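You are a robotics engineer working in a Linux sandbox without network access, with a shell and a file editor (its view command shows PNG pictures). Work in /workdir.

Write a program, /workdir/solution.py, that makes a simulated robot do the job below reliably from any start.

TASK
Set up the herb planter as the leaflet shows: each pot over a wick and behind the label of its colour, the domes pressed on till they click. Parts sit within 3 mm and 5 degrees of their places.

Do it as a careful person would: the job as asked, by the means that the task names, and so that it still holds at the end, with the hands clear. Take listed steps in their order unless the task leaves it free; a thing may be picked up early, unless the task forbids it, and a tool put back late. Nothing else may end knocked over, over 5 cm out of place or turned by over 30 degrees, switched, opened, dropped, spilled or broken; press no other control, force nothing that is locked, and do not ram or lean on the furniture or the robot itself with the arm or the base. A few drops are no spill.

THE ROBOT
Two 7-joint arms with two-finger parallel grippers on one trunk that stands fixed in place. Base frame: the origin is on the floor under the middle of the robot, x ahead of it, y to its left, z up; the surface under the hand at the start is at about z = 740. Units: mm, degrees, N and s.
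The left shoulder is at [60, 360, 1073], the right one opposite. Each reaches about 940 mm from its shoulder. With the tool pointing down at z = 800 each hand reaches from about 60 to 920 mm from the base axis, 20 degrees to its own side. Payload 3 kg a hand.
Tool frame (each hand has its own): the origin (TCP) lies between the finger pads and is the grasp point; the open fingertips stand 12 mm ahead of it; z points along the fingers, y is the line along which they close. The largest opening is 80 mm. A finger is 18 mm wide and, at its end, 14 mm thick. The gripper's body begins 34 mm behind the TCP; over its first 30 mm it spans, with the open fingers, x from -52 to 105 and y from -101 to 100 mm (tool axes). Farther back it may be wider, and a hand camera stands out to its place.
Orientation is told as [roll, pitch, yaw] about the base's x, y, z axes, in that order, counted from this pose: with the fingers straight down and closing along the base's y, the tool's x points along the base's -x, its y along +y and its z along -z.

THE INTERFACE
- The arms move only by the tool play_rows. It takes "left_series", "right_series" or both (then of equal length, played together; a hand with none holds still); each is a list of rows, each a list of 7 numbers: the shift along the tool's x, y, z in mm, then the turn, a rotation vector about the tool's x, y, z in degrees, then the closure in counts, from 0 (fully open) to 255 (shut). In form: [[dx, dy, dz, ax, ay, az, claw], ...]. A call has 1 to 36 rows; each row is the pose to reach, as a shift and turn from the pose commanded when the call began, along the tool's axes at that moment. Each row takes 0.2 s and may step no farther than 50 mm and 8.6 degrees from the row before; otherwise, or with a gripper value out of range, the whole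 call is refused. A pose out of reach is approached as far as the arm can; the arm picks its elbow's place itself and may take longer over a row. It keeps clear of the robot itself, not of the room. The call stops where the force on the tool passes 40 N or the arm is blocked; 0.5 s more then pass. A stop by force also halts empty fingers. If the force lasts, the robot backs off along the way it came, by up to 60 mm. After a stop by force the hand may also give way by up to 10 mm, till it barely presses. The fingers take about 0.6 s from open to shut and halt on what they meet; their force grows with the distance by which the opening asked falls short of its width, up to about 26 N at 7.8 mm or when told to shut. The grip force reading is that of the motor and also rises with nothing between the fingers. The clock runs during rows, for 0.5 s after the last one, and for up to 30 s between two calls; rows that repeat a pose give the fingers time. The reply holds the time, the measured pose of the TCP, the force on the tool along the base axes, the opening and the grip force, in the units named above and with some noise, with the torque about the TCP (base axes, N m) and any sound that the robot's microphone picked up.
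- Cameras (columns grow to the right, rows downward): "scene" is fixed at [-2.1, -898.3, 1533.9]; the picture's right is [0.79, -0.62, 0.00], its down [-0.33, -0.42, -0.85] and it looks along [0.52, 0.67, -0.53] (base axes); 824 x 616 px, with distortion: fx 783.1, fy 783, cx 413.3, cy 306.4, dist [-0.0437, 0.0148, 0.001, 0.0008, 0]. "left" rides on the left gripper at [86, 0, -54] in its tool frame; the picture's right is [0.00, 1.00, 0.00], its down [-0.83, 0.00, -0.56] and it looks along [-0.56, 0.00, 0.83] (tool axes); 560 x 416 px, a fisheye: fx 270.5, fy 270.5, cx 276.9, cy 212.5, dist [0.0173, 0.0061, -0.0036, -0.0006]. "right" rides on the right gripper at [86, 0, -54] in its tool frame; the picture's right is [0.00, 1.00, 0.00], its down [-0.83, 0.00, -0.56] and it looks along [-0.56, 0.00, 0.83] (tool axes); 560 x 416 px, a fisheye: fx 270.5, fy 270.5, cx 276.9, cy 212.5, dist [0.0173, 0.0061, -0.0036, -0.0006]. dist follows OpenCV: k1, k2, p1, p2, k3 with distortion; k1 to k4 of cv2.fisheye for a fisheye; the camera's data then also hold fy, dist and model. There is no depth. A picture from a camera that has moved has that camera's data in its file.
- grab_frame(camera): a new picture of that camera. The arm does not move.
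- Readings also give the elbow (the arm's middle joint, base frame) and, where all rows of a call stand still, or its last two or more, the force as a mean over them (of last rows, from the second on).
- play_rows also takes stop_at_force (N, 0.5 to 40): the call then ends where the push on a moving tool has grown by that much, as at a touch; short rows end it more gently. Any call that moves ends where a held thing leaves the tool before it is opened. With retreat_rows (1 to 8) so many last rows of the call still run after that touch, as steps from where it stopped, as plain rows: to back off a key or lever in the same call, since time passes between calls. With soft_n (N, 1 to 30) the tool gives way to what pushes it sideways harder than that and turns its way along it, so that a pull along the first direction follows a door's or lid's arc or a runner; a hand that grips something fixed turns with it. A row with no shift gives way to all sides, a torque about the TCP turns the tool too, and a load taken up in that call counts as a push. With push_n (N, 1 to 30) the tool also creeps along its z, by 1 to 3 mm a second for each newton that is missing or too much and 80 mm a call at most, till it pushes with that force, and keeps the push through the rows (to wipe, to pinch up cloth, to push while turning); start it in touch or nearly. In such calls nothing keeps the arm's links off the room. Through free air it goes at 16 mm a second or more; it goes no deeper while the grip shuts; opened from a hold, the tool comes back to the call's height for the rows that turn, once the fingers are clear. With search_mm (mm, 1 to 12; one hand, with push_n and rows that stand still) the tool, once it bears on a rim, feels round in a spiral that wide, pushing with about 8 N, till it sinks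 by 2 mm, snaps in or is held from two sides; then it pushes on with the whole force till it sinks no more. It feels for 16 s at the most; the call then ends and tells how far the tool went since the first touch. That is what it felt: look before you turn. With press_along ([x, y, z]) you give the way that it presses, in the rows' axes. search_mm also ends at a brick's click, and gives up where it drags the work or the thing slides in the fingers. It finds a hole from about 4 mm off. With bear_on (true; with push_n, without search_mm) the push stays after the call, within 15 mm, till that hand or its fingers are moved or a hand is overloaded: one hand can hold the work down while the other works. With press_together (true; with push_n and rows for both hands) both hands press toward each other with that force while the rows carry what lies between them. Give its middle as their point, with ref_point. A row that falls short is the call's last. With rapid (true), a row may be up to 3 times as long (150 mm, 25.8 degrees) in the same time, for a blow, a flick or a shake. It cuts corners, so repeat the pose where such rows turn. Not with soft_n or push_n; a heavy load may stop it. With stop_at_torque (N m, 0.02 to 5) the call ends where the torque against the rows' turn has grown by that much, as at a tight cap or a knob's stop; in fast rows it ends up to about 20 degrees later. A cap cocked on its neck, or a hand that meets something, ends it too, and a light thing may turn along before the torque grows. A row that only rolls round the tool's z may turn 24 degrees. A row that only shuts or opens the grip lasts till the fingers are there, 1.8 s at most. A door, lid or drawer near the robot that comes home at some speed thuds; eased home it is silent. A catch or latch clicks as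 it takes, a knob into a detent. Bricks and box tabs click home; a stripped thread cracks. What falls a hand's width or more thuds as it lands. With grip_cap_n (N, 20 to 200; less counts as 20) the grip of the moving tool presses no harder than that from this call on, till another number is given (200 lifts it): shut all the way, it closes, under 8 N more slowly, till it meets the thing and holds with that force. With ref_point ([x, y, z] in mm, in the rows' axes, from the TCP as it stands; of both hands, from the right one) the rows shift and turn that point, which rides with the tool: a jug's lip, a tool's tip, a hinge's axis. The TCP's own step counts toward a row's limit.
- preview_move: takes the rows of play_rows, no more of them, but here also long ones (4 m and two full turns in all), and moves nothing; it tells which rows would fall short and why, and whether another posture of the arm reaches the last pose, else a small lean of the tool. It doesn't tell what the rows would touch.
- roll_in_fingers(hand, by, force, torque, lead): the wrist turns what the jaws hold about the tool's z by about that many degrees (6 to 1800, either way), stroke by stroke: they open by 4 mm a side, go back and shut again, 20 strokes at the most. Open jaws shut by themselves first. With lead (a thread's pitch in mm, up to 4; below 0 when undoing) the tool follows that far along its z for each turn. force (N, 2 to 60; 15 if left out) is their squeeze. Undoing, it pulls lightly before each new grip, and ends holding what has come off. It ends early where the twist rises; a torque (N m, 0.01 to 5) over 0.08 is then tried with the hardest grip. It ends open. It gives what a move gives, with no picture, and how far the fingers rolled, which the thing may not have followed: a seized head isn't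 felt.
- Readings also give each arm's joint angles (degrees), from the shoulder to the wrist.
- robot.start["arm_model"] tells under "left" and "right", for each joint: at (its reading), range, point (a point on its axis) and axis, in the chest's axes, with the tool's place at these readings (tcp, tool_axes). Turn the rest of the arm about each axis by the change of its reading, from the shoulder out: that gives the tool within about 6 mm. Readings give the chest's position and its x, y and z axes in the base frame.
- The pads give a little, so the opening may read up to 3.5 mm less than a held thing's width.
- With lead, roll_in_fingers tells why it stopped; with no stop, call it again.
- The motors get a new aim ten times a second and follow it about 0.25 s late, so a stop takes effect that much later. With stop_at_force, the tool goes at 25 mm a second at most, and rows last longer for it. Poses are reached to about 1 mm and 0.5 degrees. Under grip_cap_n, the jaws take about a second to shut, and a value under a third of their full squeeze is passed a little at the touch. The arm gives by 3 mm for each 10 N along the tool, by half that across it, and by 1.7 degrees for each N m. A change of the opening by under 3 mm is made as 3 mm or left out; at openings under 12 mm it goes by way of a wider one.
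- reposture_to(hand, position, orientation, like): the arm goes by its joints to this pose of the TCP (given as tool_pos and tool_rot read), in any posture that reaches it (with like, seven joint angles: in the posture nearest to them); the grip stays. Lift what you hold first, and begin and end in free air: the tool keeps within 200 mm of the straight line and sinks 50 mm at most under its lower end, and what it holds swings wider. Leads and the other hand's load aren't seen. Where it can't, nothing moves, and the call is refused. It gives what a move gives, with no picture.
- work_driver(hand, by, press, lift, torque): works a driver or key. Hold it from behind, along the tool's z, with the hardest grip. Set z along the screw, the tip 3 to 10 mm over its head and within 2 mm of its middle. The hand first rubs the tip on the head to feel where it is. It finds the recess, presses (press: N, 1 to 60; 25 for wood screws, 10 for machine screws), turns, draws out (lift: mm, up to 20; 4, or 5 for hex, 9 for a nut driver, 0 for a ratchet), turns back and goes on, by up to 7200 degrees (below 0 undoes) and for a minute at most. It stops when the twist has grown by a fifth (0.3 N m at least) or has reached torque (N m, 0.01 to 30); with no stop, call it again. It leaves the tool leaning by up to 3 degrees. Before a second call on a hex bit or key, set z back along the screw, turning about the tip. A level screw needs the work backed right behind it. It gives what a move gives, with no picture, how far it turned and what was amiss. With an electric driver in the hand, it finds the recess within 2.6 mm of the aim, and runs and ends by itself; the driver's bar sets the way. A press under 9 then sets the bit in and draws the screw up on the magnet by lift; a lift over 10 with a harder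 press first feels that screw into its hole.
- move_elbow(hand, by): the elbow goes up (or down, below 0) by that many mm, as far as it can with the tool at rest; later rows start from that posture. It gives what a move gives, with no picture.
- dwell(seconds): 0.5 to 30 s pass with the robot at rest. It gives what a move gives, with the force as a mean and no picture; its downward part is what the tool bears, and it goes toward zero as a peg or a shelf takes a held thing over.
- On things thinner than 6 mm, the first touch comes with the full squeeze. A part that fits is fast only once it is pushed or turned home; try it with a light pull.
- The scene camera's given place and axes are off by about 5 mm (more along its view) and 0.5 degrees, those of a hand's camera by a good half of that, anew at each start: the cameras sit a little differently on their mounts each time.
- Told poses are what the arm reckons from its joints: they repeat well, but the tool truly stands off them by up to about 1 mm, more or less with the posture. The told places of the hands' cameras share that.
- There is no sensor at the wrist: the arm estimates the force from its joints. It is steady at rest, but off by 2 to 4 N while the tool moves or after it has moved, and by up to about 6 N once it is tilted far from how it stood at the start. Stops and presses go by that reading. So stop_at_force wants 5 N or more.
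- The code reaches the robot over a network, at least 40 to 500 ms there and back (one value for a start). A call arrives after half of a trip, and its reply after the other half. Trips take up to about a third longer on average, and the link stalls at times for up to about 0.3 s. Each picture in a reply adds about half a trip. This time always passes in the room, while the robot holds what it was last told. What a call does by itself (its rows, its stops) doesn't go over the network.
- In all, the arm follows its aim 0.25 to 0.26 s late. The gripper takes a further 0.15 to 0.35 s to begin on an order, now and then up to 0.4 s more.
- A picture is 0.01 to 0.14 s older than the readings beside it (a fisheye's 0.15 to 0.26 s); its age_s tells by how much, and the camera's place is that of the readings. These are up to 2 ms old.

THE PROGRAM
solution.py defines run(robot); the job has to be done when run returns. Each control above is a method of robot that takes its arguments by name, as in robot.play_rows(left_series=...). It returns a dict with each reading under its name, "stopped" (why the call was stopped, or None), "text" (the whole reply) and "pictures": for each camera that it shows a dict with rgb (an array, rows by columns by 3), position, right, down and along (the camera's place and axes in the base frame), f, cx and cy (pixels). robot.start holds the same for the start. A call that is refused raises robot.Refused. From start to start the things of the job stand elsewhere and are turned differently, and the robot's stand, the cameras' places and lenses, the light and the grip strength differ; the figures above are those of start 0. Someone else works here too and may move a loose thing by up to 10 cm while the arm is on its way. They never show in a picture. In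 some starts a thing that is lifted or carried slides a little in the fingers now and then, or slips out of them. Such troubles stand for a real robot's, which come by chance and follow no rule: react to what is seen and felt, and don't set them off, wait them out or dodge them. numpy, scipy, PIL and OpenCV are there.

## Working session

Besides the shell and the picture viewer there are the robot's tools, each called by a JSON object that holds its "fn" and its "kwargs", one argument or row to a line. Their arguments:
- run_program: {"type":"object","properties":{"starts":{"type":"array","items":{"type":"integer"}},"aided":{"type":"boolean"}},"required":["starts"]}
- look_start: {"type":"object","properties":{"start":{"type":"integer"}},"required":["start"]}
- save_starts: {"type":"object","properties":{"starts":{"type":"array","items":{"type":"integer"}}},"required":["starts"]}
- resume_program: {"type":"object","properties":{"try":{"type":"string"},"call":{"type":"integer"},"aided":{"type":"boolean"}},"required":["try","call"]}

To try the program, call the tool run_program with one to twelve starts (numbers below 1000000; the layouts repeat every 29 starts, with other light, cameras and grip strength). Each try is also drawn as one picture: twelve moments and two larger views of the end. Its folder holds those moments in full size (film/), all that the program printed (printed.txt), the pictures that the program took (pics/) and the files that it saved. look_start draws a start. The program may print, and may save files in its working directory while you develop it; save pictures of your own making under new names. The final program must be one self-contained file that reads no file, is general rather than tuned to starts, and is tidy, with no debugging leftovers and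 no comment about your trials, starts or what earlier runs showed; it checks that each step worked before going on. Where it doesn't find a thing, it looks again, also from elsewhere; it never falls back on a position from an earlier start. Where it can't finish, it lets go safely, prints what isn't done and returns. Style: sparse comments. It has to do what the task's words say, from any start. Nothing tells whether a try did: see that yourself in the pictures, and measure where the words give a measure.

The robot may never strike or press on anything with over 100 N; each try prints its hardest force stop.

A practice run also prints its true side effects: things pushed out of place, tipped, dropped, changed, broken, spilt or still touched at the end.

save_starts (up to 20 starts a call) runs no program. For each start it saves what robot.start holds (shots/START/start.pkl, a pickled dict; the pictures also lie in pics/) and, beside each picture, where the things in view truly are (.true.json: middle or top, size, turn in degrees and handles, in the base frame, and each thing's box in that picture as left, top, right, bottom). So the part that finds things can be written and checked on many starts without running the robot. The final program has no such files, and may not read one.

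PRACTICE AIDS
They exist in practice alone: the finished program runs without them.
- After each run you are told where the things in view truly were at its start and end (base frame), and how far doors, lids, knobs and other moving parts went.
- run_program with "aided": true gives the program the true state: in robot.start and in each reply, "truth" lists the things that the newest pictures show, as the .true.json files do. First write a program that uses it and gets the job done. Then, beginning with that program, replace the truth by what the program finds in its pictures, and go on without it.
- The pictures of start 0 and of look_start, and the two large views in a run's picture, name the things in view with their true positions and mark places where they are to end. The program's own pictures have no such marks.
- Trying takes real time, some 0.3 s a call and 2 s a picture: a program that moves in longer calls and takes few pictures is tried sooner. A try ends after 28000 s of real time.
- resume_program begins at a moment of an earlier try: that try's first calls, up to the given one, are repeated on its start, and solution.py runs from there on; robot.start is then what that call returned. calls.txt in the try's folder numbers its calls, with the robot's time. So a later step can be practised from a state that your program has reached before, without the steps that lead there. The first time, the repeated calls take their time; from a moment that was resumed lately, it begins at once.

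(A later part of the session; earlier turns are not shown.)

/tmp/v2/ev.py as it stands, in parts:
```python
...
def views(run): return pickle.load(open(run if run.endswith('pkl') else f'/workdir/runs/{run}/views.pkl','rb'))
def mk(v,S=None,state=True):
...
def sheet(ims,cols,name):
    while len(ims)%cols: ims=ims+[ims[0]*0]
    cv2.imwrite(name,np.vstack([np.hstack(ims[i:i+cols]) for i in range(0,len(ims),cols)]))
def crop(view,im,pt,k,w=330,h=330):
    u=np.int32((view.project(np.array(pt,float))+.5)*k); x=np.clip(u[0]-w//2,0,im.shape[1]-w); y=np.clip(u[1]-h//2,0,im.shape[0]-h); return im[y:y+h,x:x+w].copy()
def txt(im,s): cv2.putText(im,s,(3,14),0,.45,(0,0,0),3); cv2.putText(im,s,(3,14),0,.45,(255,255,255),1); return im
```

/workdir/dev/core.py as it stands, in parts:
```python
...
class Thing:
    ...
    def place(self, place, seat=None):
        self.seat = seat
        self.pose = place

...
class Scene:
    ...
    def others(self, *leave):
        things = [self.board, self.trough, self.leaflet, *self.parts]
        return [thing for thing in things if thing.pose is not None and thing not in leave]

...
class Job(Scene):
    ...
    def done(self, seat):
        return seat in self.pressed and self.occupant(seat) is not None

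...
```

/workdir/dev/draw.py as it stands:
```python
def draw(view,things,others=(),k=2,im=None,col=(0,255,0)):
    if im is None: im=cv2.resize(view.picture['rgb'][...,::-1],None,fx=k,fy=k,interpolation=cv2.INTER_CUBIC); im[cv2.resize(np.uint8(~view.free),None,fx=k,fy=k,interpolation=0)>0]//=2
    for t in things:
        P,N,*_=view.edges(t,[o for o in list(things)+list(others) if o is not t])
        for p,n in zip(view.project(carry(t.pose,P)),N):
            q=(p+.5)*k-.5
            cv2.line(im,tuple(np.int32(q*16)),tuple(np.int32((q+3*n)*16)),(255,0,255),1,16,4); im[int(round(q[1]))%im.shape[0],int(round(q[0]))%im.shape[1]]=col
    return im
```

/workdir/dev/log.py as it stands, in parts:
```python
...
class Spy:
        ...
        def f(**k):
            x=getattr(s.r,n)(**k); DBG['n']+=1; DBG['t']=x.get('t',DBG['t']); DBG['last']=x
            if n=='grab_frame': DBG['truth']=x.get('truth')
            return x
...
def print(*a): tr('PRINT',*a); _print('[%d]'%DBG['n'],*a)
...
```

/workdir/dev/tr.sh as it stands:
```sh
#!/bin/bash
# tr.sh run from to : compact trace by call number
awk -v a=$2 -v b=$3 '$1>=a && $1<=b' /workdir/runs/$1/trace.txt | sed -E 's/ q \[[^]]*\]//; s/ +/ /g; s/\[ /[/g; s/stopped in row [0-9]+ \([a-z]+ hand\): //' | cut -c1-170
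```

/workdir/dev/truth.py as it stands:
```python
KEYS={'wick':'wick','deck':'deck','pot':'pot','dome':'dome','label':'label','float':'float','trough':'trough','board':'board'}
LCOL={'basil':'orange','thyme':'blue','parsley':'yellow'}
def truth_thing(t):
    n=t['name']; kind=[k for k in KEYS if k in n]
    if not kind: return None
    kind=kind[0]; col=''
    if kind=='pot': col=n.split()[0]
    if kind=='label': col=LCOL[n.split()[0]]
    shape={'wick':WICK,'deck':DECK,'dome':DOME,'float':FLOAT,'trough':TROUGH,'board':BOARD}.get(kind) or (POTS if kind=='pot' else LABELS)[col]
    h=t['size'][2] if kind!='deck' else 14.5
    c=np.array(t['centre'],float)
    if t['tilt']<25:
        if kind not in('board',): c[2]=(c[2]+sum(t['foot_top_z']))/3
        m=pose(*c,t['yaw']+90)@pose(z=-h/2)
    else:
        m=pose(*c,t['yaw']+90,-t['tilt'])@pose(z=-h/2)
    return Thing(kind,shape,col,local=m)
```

{"fn": "run_program", "kwargs": {
  "starts": [204,207,211,215],
  "aided": true
}}

```text
start 204: the program ran to its end; ended at 1167 s after 529 calls; force stops 0; side effects: none; picture: runs/018_start204/film.png
truly, at the start (base frame, mm): wick stick middle [775.0, 260.0, 778.0], turned -90.0 degrees; wick stick middle [775.0, 322.0, 778.0], turned -90.0 degrees; wick stick middle [775.0, 384.0, 778.0], turned -90.0 degrees; oak deck middle [590.0, 55.0, 758.0], turned -90.0 degrees; orange herb pot middle [630.0, 375.0, 794.0], turned -90.0 degrees; blue herb pot middle [680.0, 275.0, 794.0], turned -90.0 degrees; yellow herb pot middle [580.0, 280.0, 794.0], turned -90.0 degrees; basil label middle [775.0, -217.0, 777.0], turned -90.0 degrees; thyme label middle [775.0, -289.0, 777.0], turned -90.0 degrees; parsley label middle [775.0, -145.0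, 777.0], turned -90.0 degrees; level float middle [559.0, -324.0, 792.0], turned -93.0 degrees; clear dome middle [574.0, -150.0, 780.0], turned 176.0 degrees; clear dome middle [696.0, -175.0, 780.0], turned 6.0 degrees; clear dome middle [580.0, -265.0, 780.0], turned -90.0 degrees; herb planter board middle [670.0, 55.0, 758.0], turned -90.0 degrees; planter trough middle [740.0, 55.0, 781.0], turned -90.0 degrees
truly, at the end (base frame, mm): oak deck middle [742.0, 52.0, 811.0], turned -91.0 degrees; orange herb pot middle [758.0, 148.0, 820.0], turned -140.0 degrees; blue herb pot middle [756.0, 71.0, 820.0], turned -42.0 degrees; yellow herb pot middle [756.0, -3.0, 820.0], turned -91.0 degrees; basil label middle [749.0, -115.0, 766.0], turned -96.0 degrees; thyme label middle [751.0, -258.0, 753.0], turned -93.0 degrees; parsley label middle [775.0, -145.0, 777.0], turned -90.0 degrees; level float middle [755.0, -65.0, 810.0], turned -56.0 degrees; clear dome middle [618.0, 10.0, 775.0], turned -15.0 degrees; clear dome middle [758.0, 148.0, 865.0], turned 25.0 degrees; clear dome middle [756.0, 71.0, 865.0], turned -81.0 degrees; planter trough middle [742.0, 53.0, 781.0], turned -91.0 degrees; herb planter board middle [670.0, 55.0, 758.0], turned -90.0 degrees; herb planter leaflet middle [985.0, 102.0, 873.0], turned -96.0 degrees
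ick [-26. 172.   5.] tilt 90 err [ 1.9  0.4 -0.2]
[51] DROP wick 5/20
[57] FOUND wick [ 11. 213.   5.] tilt 90 err [ 1.6  0.1 -0.2]
[69] DROP wick 9/16
[84] FOUND wick [  -3. -143.   11.] tilt 88 err [  40.4 -171.    -0.3]
[84] SHOVE wick l [-90. -15.] sink 3 [30.  0.]
[97] FOUND wick [-10. 169.   5.] tilt 90 err [ 1.   1.  -0.2]
[97] MOVE blue pot l z 59 leans 15/15 to [ -95. -272.   -0.    0.   -0.]
[109] DROP blue pot 16/25
[112] MOVE wick l z 34 leans 30/-60 to [ 35. 205.   0.   0.  -0.]
[180] MOVE orange pot l z 59 leans -0/0 to [-165.  340.   -0.    0.   -0.]
[190] the orange pot slipped out of the fingers
[192] MOVE orange pot l z 59 leans -0/0 to [-165.  340.   -0.    0.   -0.]
[211] MOVE wick l z 47 leans 10/10 to [-122.  272.    5.    0.  -90.]
[231] MOVE wick l z 47 leans -45/45 to wick of the orange row
[256] no wick can be brought to its place
[256] SKIP wick [([-40.0, 27.0, 11.0], 90), ([15.0, -57.0, 33.0], 0), ([18.0, 93.0, 34.0], 0)]
[346] DROP dome 10/19
[352] FOUND dome [-121.  -41.   24.] tilt 133 err [ 1.1  0.5 -0.1]
[395] MOVE dome r z 20 leans 33/-65 to [-182.  -68.   16.    0.  -35.]
[404] the fingers closed to 49.2 mm on the dome
[404] MOVE dome l z 20 leans -58/40 to [-182.  -68.   16.    0.  -35.]
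[415] the fingers closed to 48.6 mm on the dome
[415] MOVE dome l z 20 leans 33/-65 to [-182.  -68.   16.    0.  -35.]
[425] the fingers closed to 48.3 mm on the dome
[425] SKIP dome [([-123.0, -44.0, 24.0], 132), ([17.0, 93.0, 114.0], 0), ([15.0, 16.0, 114.0], 0)]
[436] DROP orange label 8/20
[442] FOUND orange label [  30. -188.   14.] tilt 120 err [ 22.  -18.6  -1.2]
[452] DROP blue label 4/17
[458] FOUND blue label [  11. -313.    2.] tilt 90 err [ 1.5  0.2 -0.2]
[458] MOVE blue label r z 41 leans 30/-60 to label of the blue row
[466] the blue label is not where it was
[472] FOUND blue label [  11. -313.    2.] tilt 90 err [ 1.2  0.2 -0.2]
[472] MOVE blue label r z 41 leans 30/-60 to label of the blue row
[480] the blue label is not where it was
[486] FOUND blue label [  11. -313.    2.] tilt 90 err [ 1.1  0.2 -0.2]
[486] MOVE blue label r z 41 leans 30/-60 to label of the blue row
[494] the blue label is not where it was
[494] SKIP label [([8.0, -170.0, 15.0], 55), ([10.0, -313.0, 2.0], 90), ([34.0, -200.0, 26.0], 0)]
[506] DROP float 7/15
[529] left ['wick of the blue row', 'dome of the yellow row', 'label of the orange row', 'label of the blue row', 'label of the yellow row']
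---W-WPW-WDPPPDDF calls 529 views 162 t 1166.4 cpu 582

start 207: the program ran to its end; ended at 447 s after 166 calls; force stops 0; side effects: none; picture: runs/018_start207/film.png
truly, at the start (base frame, mm): wick stick middle [725.0, 110.0, 778.0], turned -90.0 degrees; wick stick middle [725.0, 172.0, 778.0], turned -90.0 degrees; wick stick middle [725.0, 234.0, 778.0], turned -90.0 degrees; oak deck middle [540.0, -95.0, 758.0], turned -90.0 degrees; orange herb pot middle [568.0, 216.0, 794.0], turned 14.0 degrees; blue herb pot middle [630.0, 125.0, 794.0], turned -90.0 degrees; yellow herb pot middle [530.0, 130.0, 794.0], turned -90.0 degrees; basil label middle [725.0, -367.0, 777.0], turned -90.0 degrees; thyme label middle [725.0, -439.0, 777.0], turned -90.0 degrees; parsley label middle [725.0, -295.0, 777.0], turned -90.0 degrees; level float middle [691.0, -405.0, 792.0], turned 21.0 degrees; clear dome middle [530.0, -315.0, 780.0], turned -90.0 degrees; clear dome middle [614.0, -298.0, 780.0], turned 150.0 degrees; clear dome middle [530.0, -415.0, 780.0], turned -90.0 degrees; herb planter board middle [620.0, -95.0, 758.0], turned -90.0 degrees; planter trough middle [690.0, -95.0, 781.0], turned -90.0 degrees
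truly, at the end (base frame, mm): wick stick middle [705.0, -1.0, 784.0], turned 138.0 degrees; wick stick middle [705.0, -76.0, 784.0], turned -108.0 degrees; wick stick middle [705.0, -150.0, 784.0], turned -98.0 degrees; oak deck middle [540.0, -95.0, 758.0], turned -90.0 degrees; orange herb pot middle [568.0, 216.0, 794.0], turned 14.0 degrees; blue herb pot middle [609.0, -144.0, 810.0], turned -112.0 degrees; yellow herb pot middle [530.0, 130.0, 794.0], turned -90.0 degrees; basil label middle [725.0, -367.0, 777.0], turned -90.0 degrees; thyme label middle [725.0, -439.0, 777.0], turned -90.0 degrees; parsley label middle [725.0, -295.0, 777.0], turned -90.0 degrees; level float middle [691.0, -406.0, 792.0], turned 21.0 degrees; clear dome middle [530.0, -315.0, 780.0], turned -90.0 degrees; clear dome middle [614.0, -298.0, 780.0], turned 150.0 degrees; clear dome middle [530.0, -415.0, 780.0], turned -90.0 degrees; herb planter board middle [620.0, -96.0, 758.0], turned -90.0 degrees; planter trough middle [690.0, -96.0, 781.0], turned -90.0 degrees
[34] DROP wick 5/16
[41] FOUND wick [-31. 172.   5.] tilt 90 err [-2.7 -0.7 -0.1]
[87] MOVE blue pot r z 59 leans -0/0 to [ -95. -272.    0.   -0.   -0.]
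[100] DROP blue pot 12/26
[106] FOUND blue pot [-80. -48.  58.] tilt 4 err [-0.  -0.8 -0.9]
[106] MOVE wick l z 34 leans 25/-65 to [ 35. 329.   0.   0.  -0.]
[144] MOVE blue pot r z 59 leans 4/0 to [ -95. -272.    0.   -0.   -0.]
[148] the blue pot is not where it was
[154] FOUND blue pot [-80. -48.  59.] tilt 4 err [-0.1 -0.2 -0.7]
[154] MOVE blue pot r z 59 leans 4/0 to [ -95. -272.    0.   -0.   -0.]
[157] the blue pot is not where it was
[163] FOUND blue pot [-80. -48.  58.] tilt 3 err [-0.2 -0.2 -0.9]
[163] MOVE blue pot r z 59 leans 3/0 to [ -95. -272.    0.   -0.   -0.]
[166] the blue pot is not where it was
[166] SKIP deck [([-149.0, 1.0, 7.0], 0)]
-W-WWW calls 166 views 54 t 446.4 cpu 167

start 211: the program ran to its end; ended at 638 s after 250 calls; force stops 0; side effects: none; picture: runs/018_start211/film.png
truly, at the start (base frame, mm): wick stick middle [775.0, 210.0, 778.0], turned -90.0 degrees; wick stick middle [775.0, 272.0, 778.0], turned -90.0 degrees; wick stick middle [775.0, 334.0, 778.0], turned -90.0 degrees; oak deck middle [590.0, 5.0, 758.0], turned -90.0 degrees; orange herb pot middle [630.0, 325.0, 794.0], turned -90.0 degrees; blue herb pot middle [680.0, 225.0, 794.0], turned -90.0 degrees; yellow herb pot middle [596.0, 214.0, 794.0], turned -123.0 degrees; basil label middle [775.0, -267.0, 777.0], turned -90.0 degrees; thyme label middle [775.0, -339.0, 777.0], turned -90.0 degrees; parsley label middle [775.0, -195.0, 777.0], turned -90.0 degrees; level float middle [513.0, -228.0, 781.0], turned 56.0 degrees; clear dome middle [604.0, -197.0, 780.0], turned 178.0 degrees; clear dome middle [680.0, -215.0, 780.0], turned -90.0 degrees; clear dome middle [580.0, -315.0, 780.0], turned -90.0 degrees; herb planter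 board middle [670.0, 5.0, 758.0], turned -90.0 degrees; planter trough middle [740.0, 5.0, 781.0], turned -90.0 degrees
truly, at the end (base frame, mm): oak deck middle [741.0, 6.0, 811.0], turned -90.0 degrees; orange herb pot middle [628.0, 325.0, 794.0], turned -90.0 degrees; blue herb pot middle [724.0, 57.0, 862.0], turned -141.0 degrees; yellow herb pot middle [757.0, -50.0, 820.0], turned -142.0 degrees; basil label middle [775.0, -267.0, 777.0], turned -90.0 degrees; thyme label middle [775.0, -339.0, 777.0], turned -90.0 degrees; parsley label middle [775.0, -195.0, 777.0], turned -90.0 degrees; level float middle [513.0, -228.0, 781.0], turned 56.0 degrees; clear dome middle [604.0, -197.0, 780.0], turned 178.0 degrees; clear dome middle [680.0, -215.0, 780.0], turned -90.0 degrees; clear dome middle [580.0, -315.0, 780.0], turned -90.0 degrees; herb planter board middle [670.0, 5.0, 758.0], turned -90.0 degrees; planter trough middle [740.0, 5.0, 781.0], turned -90.0 degrees
[60] DROP wick 11/18
[75] FOUND wick [-46.  34.  43.] tilt 86 err [ -5.  -28.2  31.7]
[95] SHOVE wick l [ 0. 15.] sink 3 [30.  0.]
[116] FOUND wick [-48. -67.  12.] tilt 68 err [-63.3 -11.5 -21.3]
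[116] no wick can be brought to its place
[122] FOUND wick [ -53. -117.   14.] tilt 68 err [-68.7 -61.3 -19. ]
[122] no wick can be brought to its place
[122] SKIP wick [([15.0, 20.0, 33.0], 0), ([15.0, -55.0, 33.0], 0), ([-41.0, 63.0, 11.0], 90)]
[129] the deck has moved
[182] DROP blue pot 7/12
[206] the orange pot met something on its way down
[230] the orange pot met something on its way down
[250] the orange pot does not go home
[250] SKIP pot [([16.0, 96.0, 128.0], 1), ([-16.0, 53.0, 111.0], 0), ([17.0, -55.0, 69.0], 0)]
WWDPPP calls 250 views 80 t 637.6 cpu 360

start 215: the program ran to its end; ended at 568 s after 294 calls; force stops 0; side effects: none; picture: runs/018_start215/film.png
truly, at the start (base frame, mm): wick stick middle [775.0, 110.0, 778.0], turned -90.0 degrees; wick stick middle [775.0, 172.0, 778.0], turned -90.0 degrees; wick stick middle [775.0, 234.0, 778.0], turned -90.0 degrees; oak deck middle [590.0, -95.0, 758.0], turned -90.0 degrees; orange herb pot middle [630.0, 225.0, 794.0], turned -90.0 degrees; blue herb pot middle [680.0, 125.0, 794.0], turned -90.0 degrees; yellow herb pot middle [580.0, 130.0, 794.0], turned -90.0 degrees; basil label middle [775.0, -367.0, 777.0], turned -90.0 degrees; thyme label middle [775.0, -439.0, 777.0], turned -90.0 degrees; parsley label middle [775.0, -295.0, 777.0], turned -90.0 degrees; level float middle [643.0, -381.0, 792.0], turned 34.0 degrees; clear dome middle [580.0, -315.0, 780.0], turned -90.0 degrees; clear dome middle [694.0, -307.0, 780.0], turned -60.0 degrees; clear dome middle [561.0, -412.0, 780.0], turned 82.0 degrees; herb planter board middle [670.0, -95.0, 758.0], turned -90.0 degrees; planter trough middle [740.0, -95.0, 781.0], turned -90.0 degrees
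truly, at the end (base frame, mm): oak deck middle [741.0, -95.0, 811.0], turned -90.0 degrees; orange herb pot middle [756.0, -1.0, 820.0], turned -110.0 degrees; blue herb pot middle [756.0, -76.0, 820.0], turned -89.0 degrees; yellow herb pot middle [756.0, -150.0, 820.0], turned -119.0 degrees; basil label middle [716.0, -183.0, 821.0], turned -128.0 degrees; parsley label middle [775.0, -295.0, 777.0], turned -90.0 degrees; level float middle [757.0, -211.0, 810.0], turned 14.0 degrees; clear dome middle [756.0, -1.0, 865.0], turned -70.0 degrees; clear dome middle [756.0, -150.0, 865.0], turned -50.0 degrees; clear dome middle [756.0, -76.0, 865.0], turned 113.0 degrees; planter trough middle [741.0, -95.0, 781.0], turned -90.0 degrees; herb planter board middle [670.0, -95.0, 758.0], turned -90.0 degrees; herb planter leaflet middle [991.0, -72.0, 873.0], turned -105.0 degrees
[238] DROP orange label 11/23
[245] FOUND orange label [-24. -88.  71.] tilt 86 err [ 0.1 -0.2  1.2]
[255] the right hand did not get there (stopped in row 11 (right hand): the held thing left the tool; the commanded pose is now the measured one)
[261] FOUND blue label [  -7. -171.    2.] tilt 90 err [ 0.4 -0.5 -0.2]
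[261] MOVE blue label r z 34 leans 20/20 to [-188.  102.    2.    0.  -90.]
[268] the hand met something on its way to the blue label
[268] MOVE blue label r z 34 leans 20/20 to [-188.  102.    2.    0.  -90.]
[275] the hand met something on its way to the blue label
[275] SKIP label [([-24.0, -88.0, 70.0], 90), ([-7.0, -171.0, 2.0], 90), ([35.0, -200.0, 26.0], 0)]
[294] left ['label of the orange row', 'label of the blue row', 'label of the yellow row']
-W-WWDPPPDDDF calls 294 views 90 t 567.3 cpu 150
```

```bash
cd /workdir; dev/tr.sh 018_start204 396 404 | grep -v "confirm.*\(pot\|float\)" | cut -c1-165; dev/tr.sh 018_start204 458 466 | cut -c1-165; dev/tr.sh 018_start215 261 268 | cut -c1-165;  dev/tr.sh 018_start211 182 207 | grep -E "pot|STOP" | cut -c1-165
```

```text
396 887 r travel 6 [626.2 15.6 874.5 13.5 33.1 -0. ] miss [0.1 -0.7 0.4] gap 63.6 F [0.4 -1. -0.5] OK 
397 887 LOOK 120 pick<pick right
397 887 confirm dome True 0.44 moved [-0.8 -0. -0. ] at [639.6 18.9 795.1 14.8 -47. 180. ] err [0.4 -0. -0. ] 
398 889 r pick 6 [625.5 15.2 807.5 14.8 33. -0. ] miss [0. 0. 0.1] gap 63.6 F [-0.1 -0.3 -1.1] OK 
399 889 LOOK 121 pick<pick right
399 889 confirm dome True 0.55 moved [3.5 0. 0.1] at [643.1 18.9 795.2 13.1 -46.9 180. ] err [3.8 0.6 0. ] 
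400 890 r pick 2 [628.9 15.6 801.5 13.1 33.1 -0. ] miss [0.1 -0.3 -0.4] gap 63.6 F [-0.4 -0.2 0.5] OK 
401 892 r pick 6 [628.9 15.6 779. 13.1 33.1 -0. ] miss [0.3 0.1 0.1] gap 63.6 F [0. -1.1 1.1] OK 
402 894 r pick 3 [628.9 15.6 779. 13.1 33.1 -0. ] miss [0.2 -0. -0. ] gap 49.2 F [0.9 -1.1 0. ] OK 
403 896 r recover 3 [628.9 15.6 779. 13.1 33.1 -0. ] miss [-0.2 0.2 -0.2] gap 62.1 F [1.1 -0.9 -0.5] OK 
404 899 r recover 10 [628.9 15.6 881. 13.1 33.1 -0. ] miss [-0.4 -0.2 -0.3] gap 62.1 F [-0.9 0.9 -2.1] OK 
404 899 PRINT the fingers closed to 49.2 mm on the dome
404 899 PRINT MOVE dome l z 20 leans -58/40 to [-182. -68. 16. 0. -35.]
404 899 PICK dome left cost 20.6 [643.1 18.9 795.2 13.1 -46.9 180. ] grip [0. 0. 20. 0. 75. 0.]
458 1033 LOOK 135 look_over<look_from right
458 1033 spot blue label False max 0.17
458 1033 spot_fallen blue label True 0.85 moved None at [775.4 -259.2 752.8 -90.4 -90. 93.2] err [1.5 0.2 -0.2] 
458 1033 PRINT FOUND blue label [11. -313. 2.] tilt 90 err [1.5 0.2 -0.2]
458 1033 PRINT MOVE blue label r z 41 leans 30/-60 to label of the blue row
459 1038 r travel 15 [690.8 73.5 927.9 178.6 -0. 0. ] miss [0.8 0.1 -0.2] gap 59.1 F [-2.9 0.6 -0.7] OK 
460 1038 LOOK 136 look_over<move right
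460 1038 PICK blue label right cost 21.8 [775.4 -259.2 752.8 -90.4 -90. 93.2] grip [-15.1 0. 41. 180. -60. 0. ]
462 1046 r travel 30 [734.5 -256.7 856.9 -3.5 30. -0. ] miss [-0.3 -0.1 -0.2] gap 45.9 F [1. -0.3 0.7] OK 
463 1046 LOOK 137 pick<pick right
463 1046 confirm blue label True 0.78 moved [0.8 -0.7 0. ] at [776.2 -259.9 752.8 -139.6 -90. 43.8] err [2.3 -0.5 -0.2] 
464 1048 r pick 6 [735.3 -257.5 793.9 -3.4 30. -0. ] miss [0.6 0.2 -0.3] gap 45.9 F [1.2 1. -0.3] OK 
465 1048 LOOK 138 pick<pick right
465 1048 confirm blue label False 0.23 moved [0. 0. 0.] at [776.2 -259.9 752.8 -139.6 -90. 43.8] err [2.3 -0.5 -0.2] 
465 1048 spot blue label False 0.20 moved [0. 0. 0.] at [776.2 -259.9 752.8 -139.6 -90. 43.8] err [2.3 -0.5 -0.2] 
466 1050 r recover 9 [735.7 -257.4 881. -3.2 29.9 -0.2] miss [-0.9 -0.1 0.3] gap 45.9 F [-0.4 -0.6 -0.6] OK 
466 1050 PRINT the blue label is not where it was
261 503 LOOK 79 look_over<look_from right
261 503 confirm orange label True 0.68 moved [1.4 0.3 0. ] at [734.7 -196.3 820.8 126.1 -85.3 -20.8] err [-0.5 -0.8 1.5] 
261 503 spot blue label False max 0.19
261 503 spot_fallen blue label True 0.79 moved None at [733.9 -289.5 752.8 14.8 -90. -76.4] err [0.4 -0.5 -0.2] 
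261 503 PRINT FOUND blue label [-7. -171. 2.] tilt 90 err [0.4 -0.5 -0.2]
261 503 PRINT MOVE blue label r z 34 leans 20/20 to [-188. 102. 2. 0. -90.]
261 503 PICK blue label right cost 29.2 [733.9 -289.5 752.8 14.8 -90. -76.4] grip [-14.6 0. 34. 180. 70. 180. ]
262 510 r travel 5 [733.2 -255.5 843.3 91.1 20. -0. ] miss [0.5 0.3 0.5] gap 47.1 F [-0.5 -0.1 0. ] OK 
263 510 LOOK 80 pick<pick right
263 510 confirm blue label True 0.72 moved [-0.4 0.4 0. ] at [733.5 -289.2 752.8 -89.4 -89.9 179.2] err [-0.1 -0.2 -0.2] 
263 510 confirm orange label True 0.47 moved [-1. -1.1 0. ] at [733.7 -197.4 820.8 123.8 -85.3 -20.9] err [-1. -1.2 1.5] 
264 512 r pick 5 [732.6 -255.2 793.4 91.5 19.9 0. ] miss [-0.3 0.1 -0.7] gap 47.1 F [-0.3 -0.8 2. ] OK 
265 512 LOOK 81 pick<pick right
265 512 confirm blue label True 0.58 moved [0.2 0.6 0. ] at [733.7 -288.5 752.9 -131.6 -90. 137.1] err [0.2 0.5 -0.2] 
266 514 r pick 2 [732.9 -254.5 787.4 91.3 20. 0. ] miss [-0.5 0.5 0.3] gap 47.1 F [-0.8 -0.6 1.9] OK 
267 516 r pick 6 [732.9 -254.5 764.9 91.3 20. 0. ] miss [2.5 -0.5 7.4] gap 47.1 F [-0.5 -0.7 3. ] STOP the force on the tool changed 
268 518 r recover 11 [735.4 -255. 881. 91.3 19.9 -0.4] miss [-0.3 -0.9 0.1] gap 47.1 F [1.2 -1.4 -0.5] OK 
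268 518 PRINT the hand met something on its way to the blue label
268 518 PRINT MOVE blue label r z 34 leans 20/20 to [-188. 102. 2. 0. -90.]
268 518 PICK blue label right cost 34.1 [733.7 -288.5 752.9 -131.6 -90. 137.1] grip [-14.5 0. 34. 180. 70. 180. ]
182 522 PRINT DROP blue pot 7/12
184 523 spot blue pot True 0.60 moved None at [740.9 161.4 751. 0. -0. 0. ] err [23.9 35.4 -68. ] 
184 523 PICK orange pot left cost 6.3 [628. 325.7 751.1 -0. -0.2 -0.3] grip [0. 0. 59. -10. -0. 0.]
186 528 confirm orange pot True 0.85 moved [1.2 0.1 0. ] at [629.2 325.8 751.1 -0. -0.3 -0.3] err [-0.6 1. 0.1] 
188 530 confirm orange pot True 0.83 moved [0. 0.2 0. ] at [629.2 326. 751.1 -0. -0.3 -0.2] err [-0.5 1.1 0.1] 
193 539 check_hold orange pot None 0.80 moved [-0.4 0.8 0.1] at [629.3 326.8 817.6 -0.1 -0.4 -0. ] err [-0.4 0.8 0.6] 
195 543 check_hold orange pot None 0.76 moved [-0. -0. -0.] at [756.4 101.5 858.1 -20. 0.1 -0. ] err [-0.7 1.6 0.4] 
196 545 l put 4 [755.2 101.6 894.7 -29.9 0.5 -0.2] miss [0.8 -0.2 22.1] gap 56.1 F [-0.6 -0.7 4. ] STOP the force on the tool changed 
198 550 check_hold orange pot None 0.78 moved [0. 0. 0.] at [627.1 326. 787.5 -0.1 0.2 0.3] err [-1.1 0.8 0.5] 
200 552 check_hold orange pot None 0.71 moved [-0. -0. 0.] at [626.9 326.4 768.2 0.4 0.1 0.3] err [-1.1 1.2 0.6] 
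202 555 l press 5 [627.8 325.2 805.9 -10. 0.5 -0.2] miss [0.5 -0.1 4.3] gap 56.1 F [-0.9 0.5 1.7] STOP the force on the tool changed 
203 556 PRESS orange pot pot True short 0.3
206 562 PRINT the orange pot met something on its way down
```

```bash
cd /workdir/dev; cat > sv.py <<'E'
from ev import *
import warnings; warnings.simplefilter('ignore')
# sv.py run:view:kind[:colour] ...   draws the model of that part over the picture
ims=[]
for a in sys.argv[1:]:
    run,i,kind,*c=a.split(':'); v=views(run)[int(i)]; S,vw=mk(v)
    fs=[f for f in v['fits'] if f[1]==kind and (not c or f[2]==c[0])]
    ps=[p for p in S.parts if p.kind==kind and (not c or p.colour==c[0])]
    p=min(ps,key=lambda p:1e4 if p.pose is None else norm((p.pose-fs[0][7])[:3,3])+1e5*S.done(p.seat)) if fs else ps[0]
    if fs: p.place(fs[0][7])
    im=draw(vw,[p],S.others(p),2); ims.append(txt(crop(vw,im,p.middle,2,500,440),a))
sheet(ims,min(3,len(ims)),'o.png')
E
python3 sv.py 018_start204:121:dome 018_start204:137:label:blue 018_start204:138:label:blue 018_start215:80:label:blue 018_start215:81:label:blue 018_start211:$(python3 -c "
import pickle
print([i for i,v in enumerate(pickle.load(open('/workdir/runs/018_start211/views.pkl','rb'))) if v['n']==184][0])"):pot:blue
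```

```text
(no output)
```

View /workdir/dev/o.png

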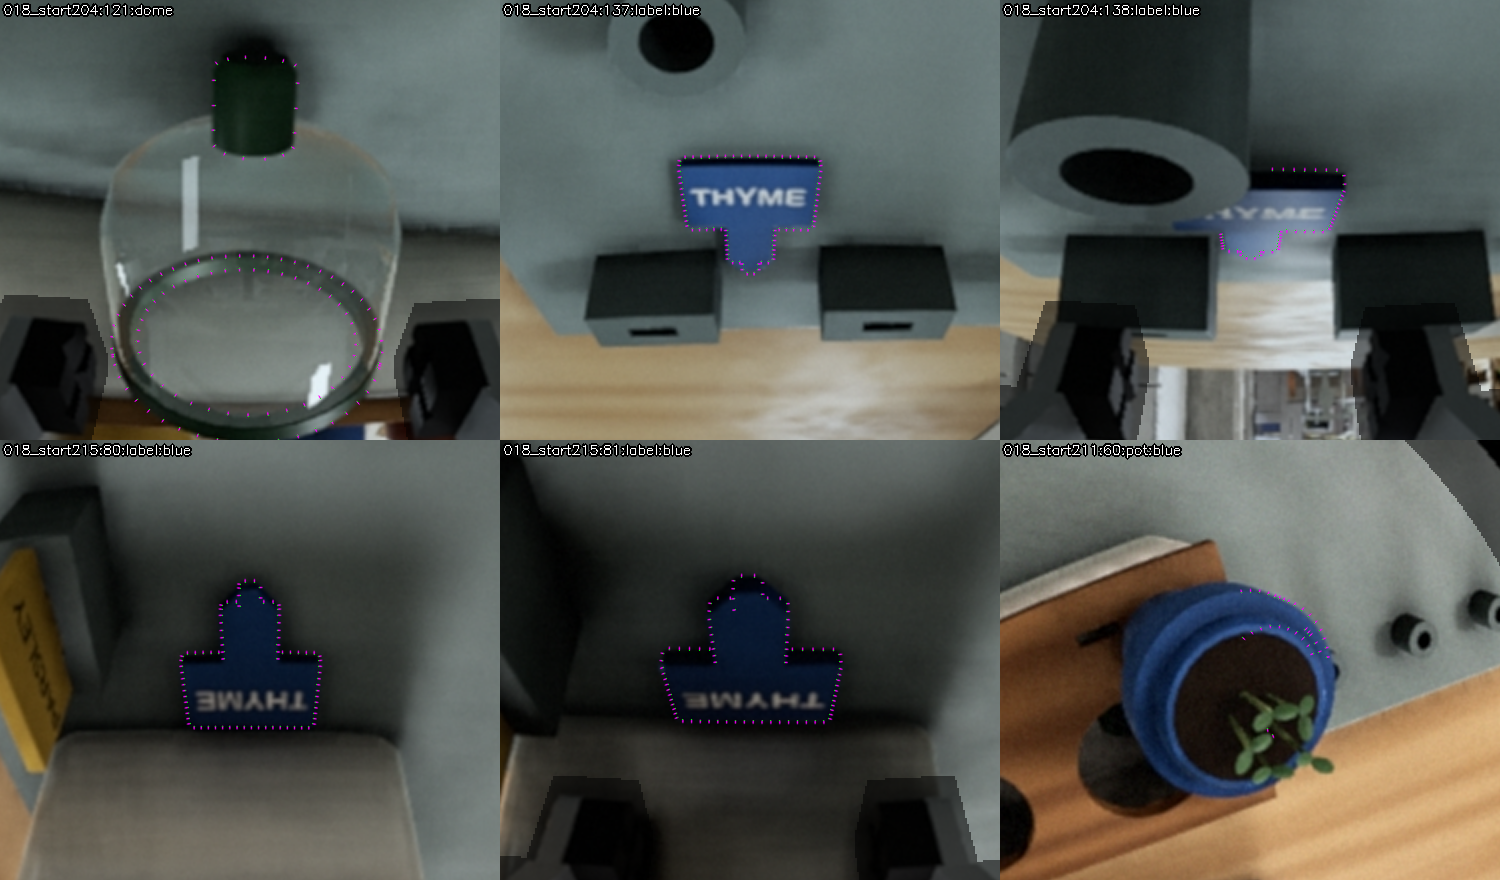

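```bash
cd /workdir && python3 dev/build.py && cmp solution.py dev/solution_017.py && wc -l solution.py dev/src/* && cat dev/edit.py dev/build.py
```

```text
  1421 solution.py
   309 dev/src/10_model.py
   233 dev/src/20_vision.py
    96 dev/src/30_arm.py
   268 dev/src/35_scene.py
   107 dev/src/40_plan.py
   408 dev/src/50_job.py
  2842 total
def sub(f,a,b,n=1):
    f='/workdir/dev/src/'+{'m':'10_model','v':'20_vision','a':'30_arm','s':'35_scene','p':'40_plan','j':'50_job'}[f]+'.py'
    s=open(f).read(); assert s.count(a)==n,(f,a,s.count(a))
    open(f,'w').write(s.replace(a,b))
import glob,sys
src=''.join(open(f).read() for f in sorted(glob.glob('/workdir/dev/src/*.py')))
open('/workdir/dev/core.py','w').write(src)
for h in sys.argv[1:]: src+='\n\n'+open('/workdir/dev/'+h+'.py').read()
open('/workdir/solution.py','w').write(src)
```

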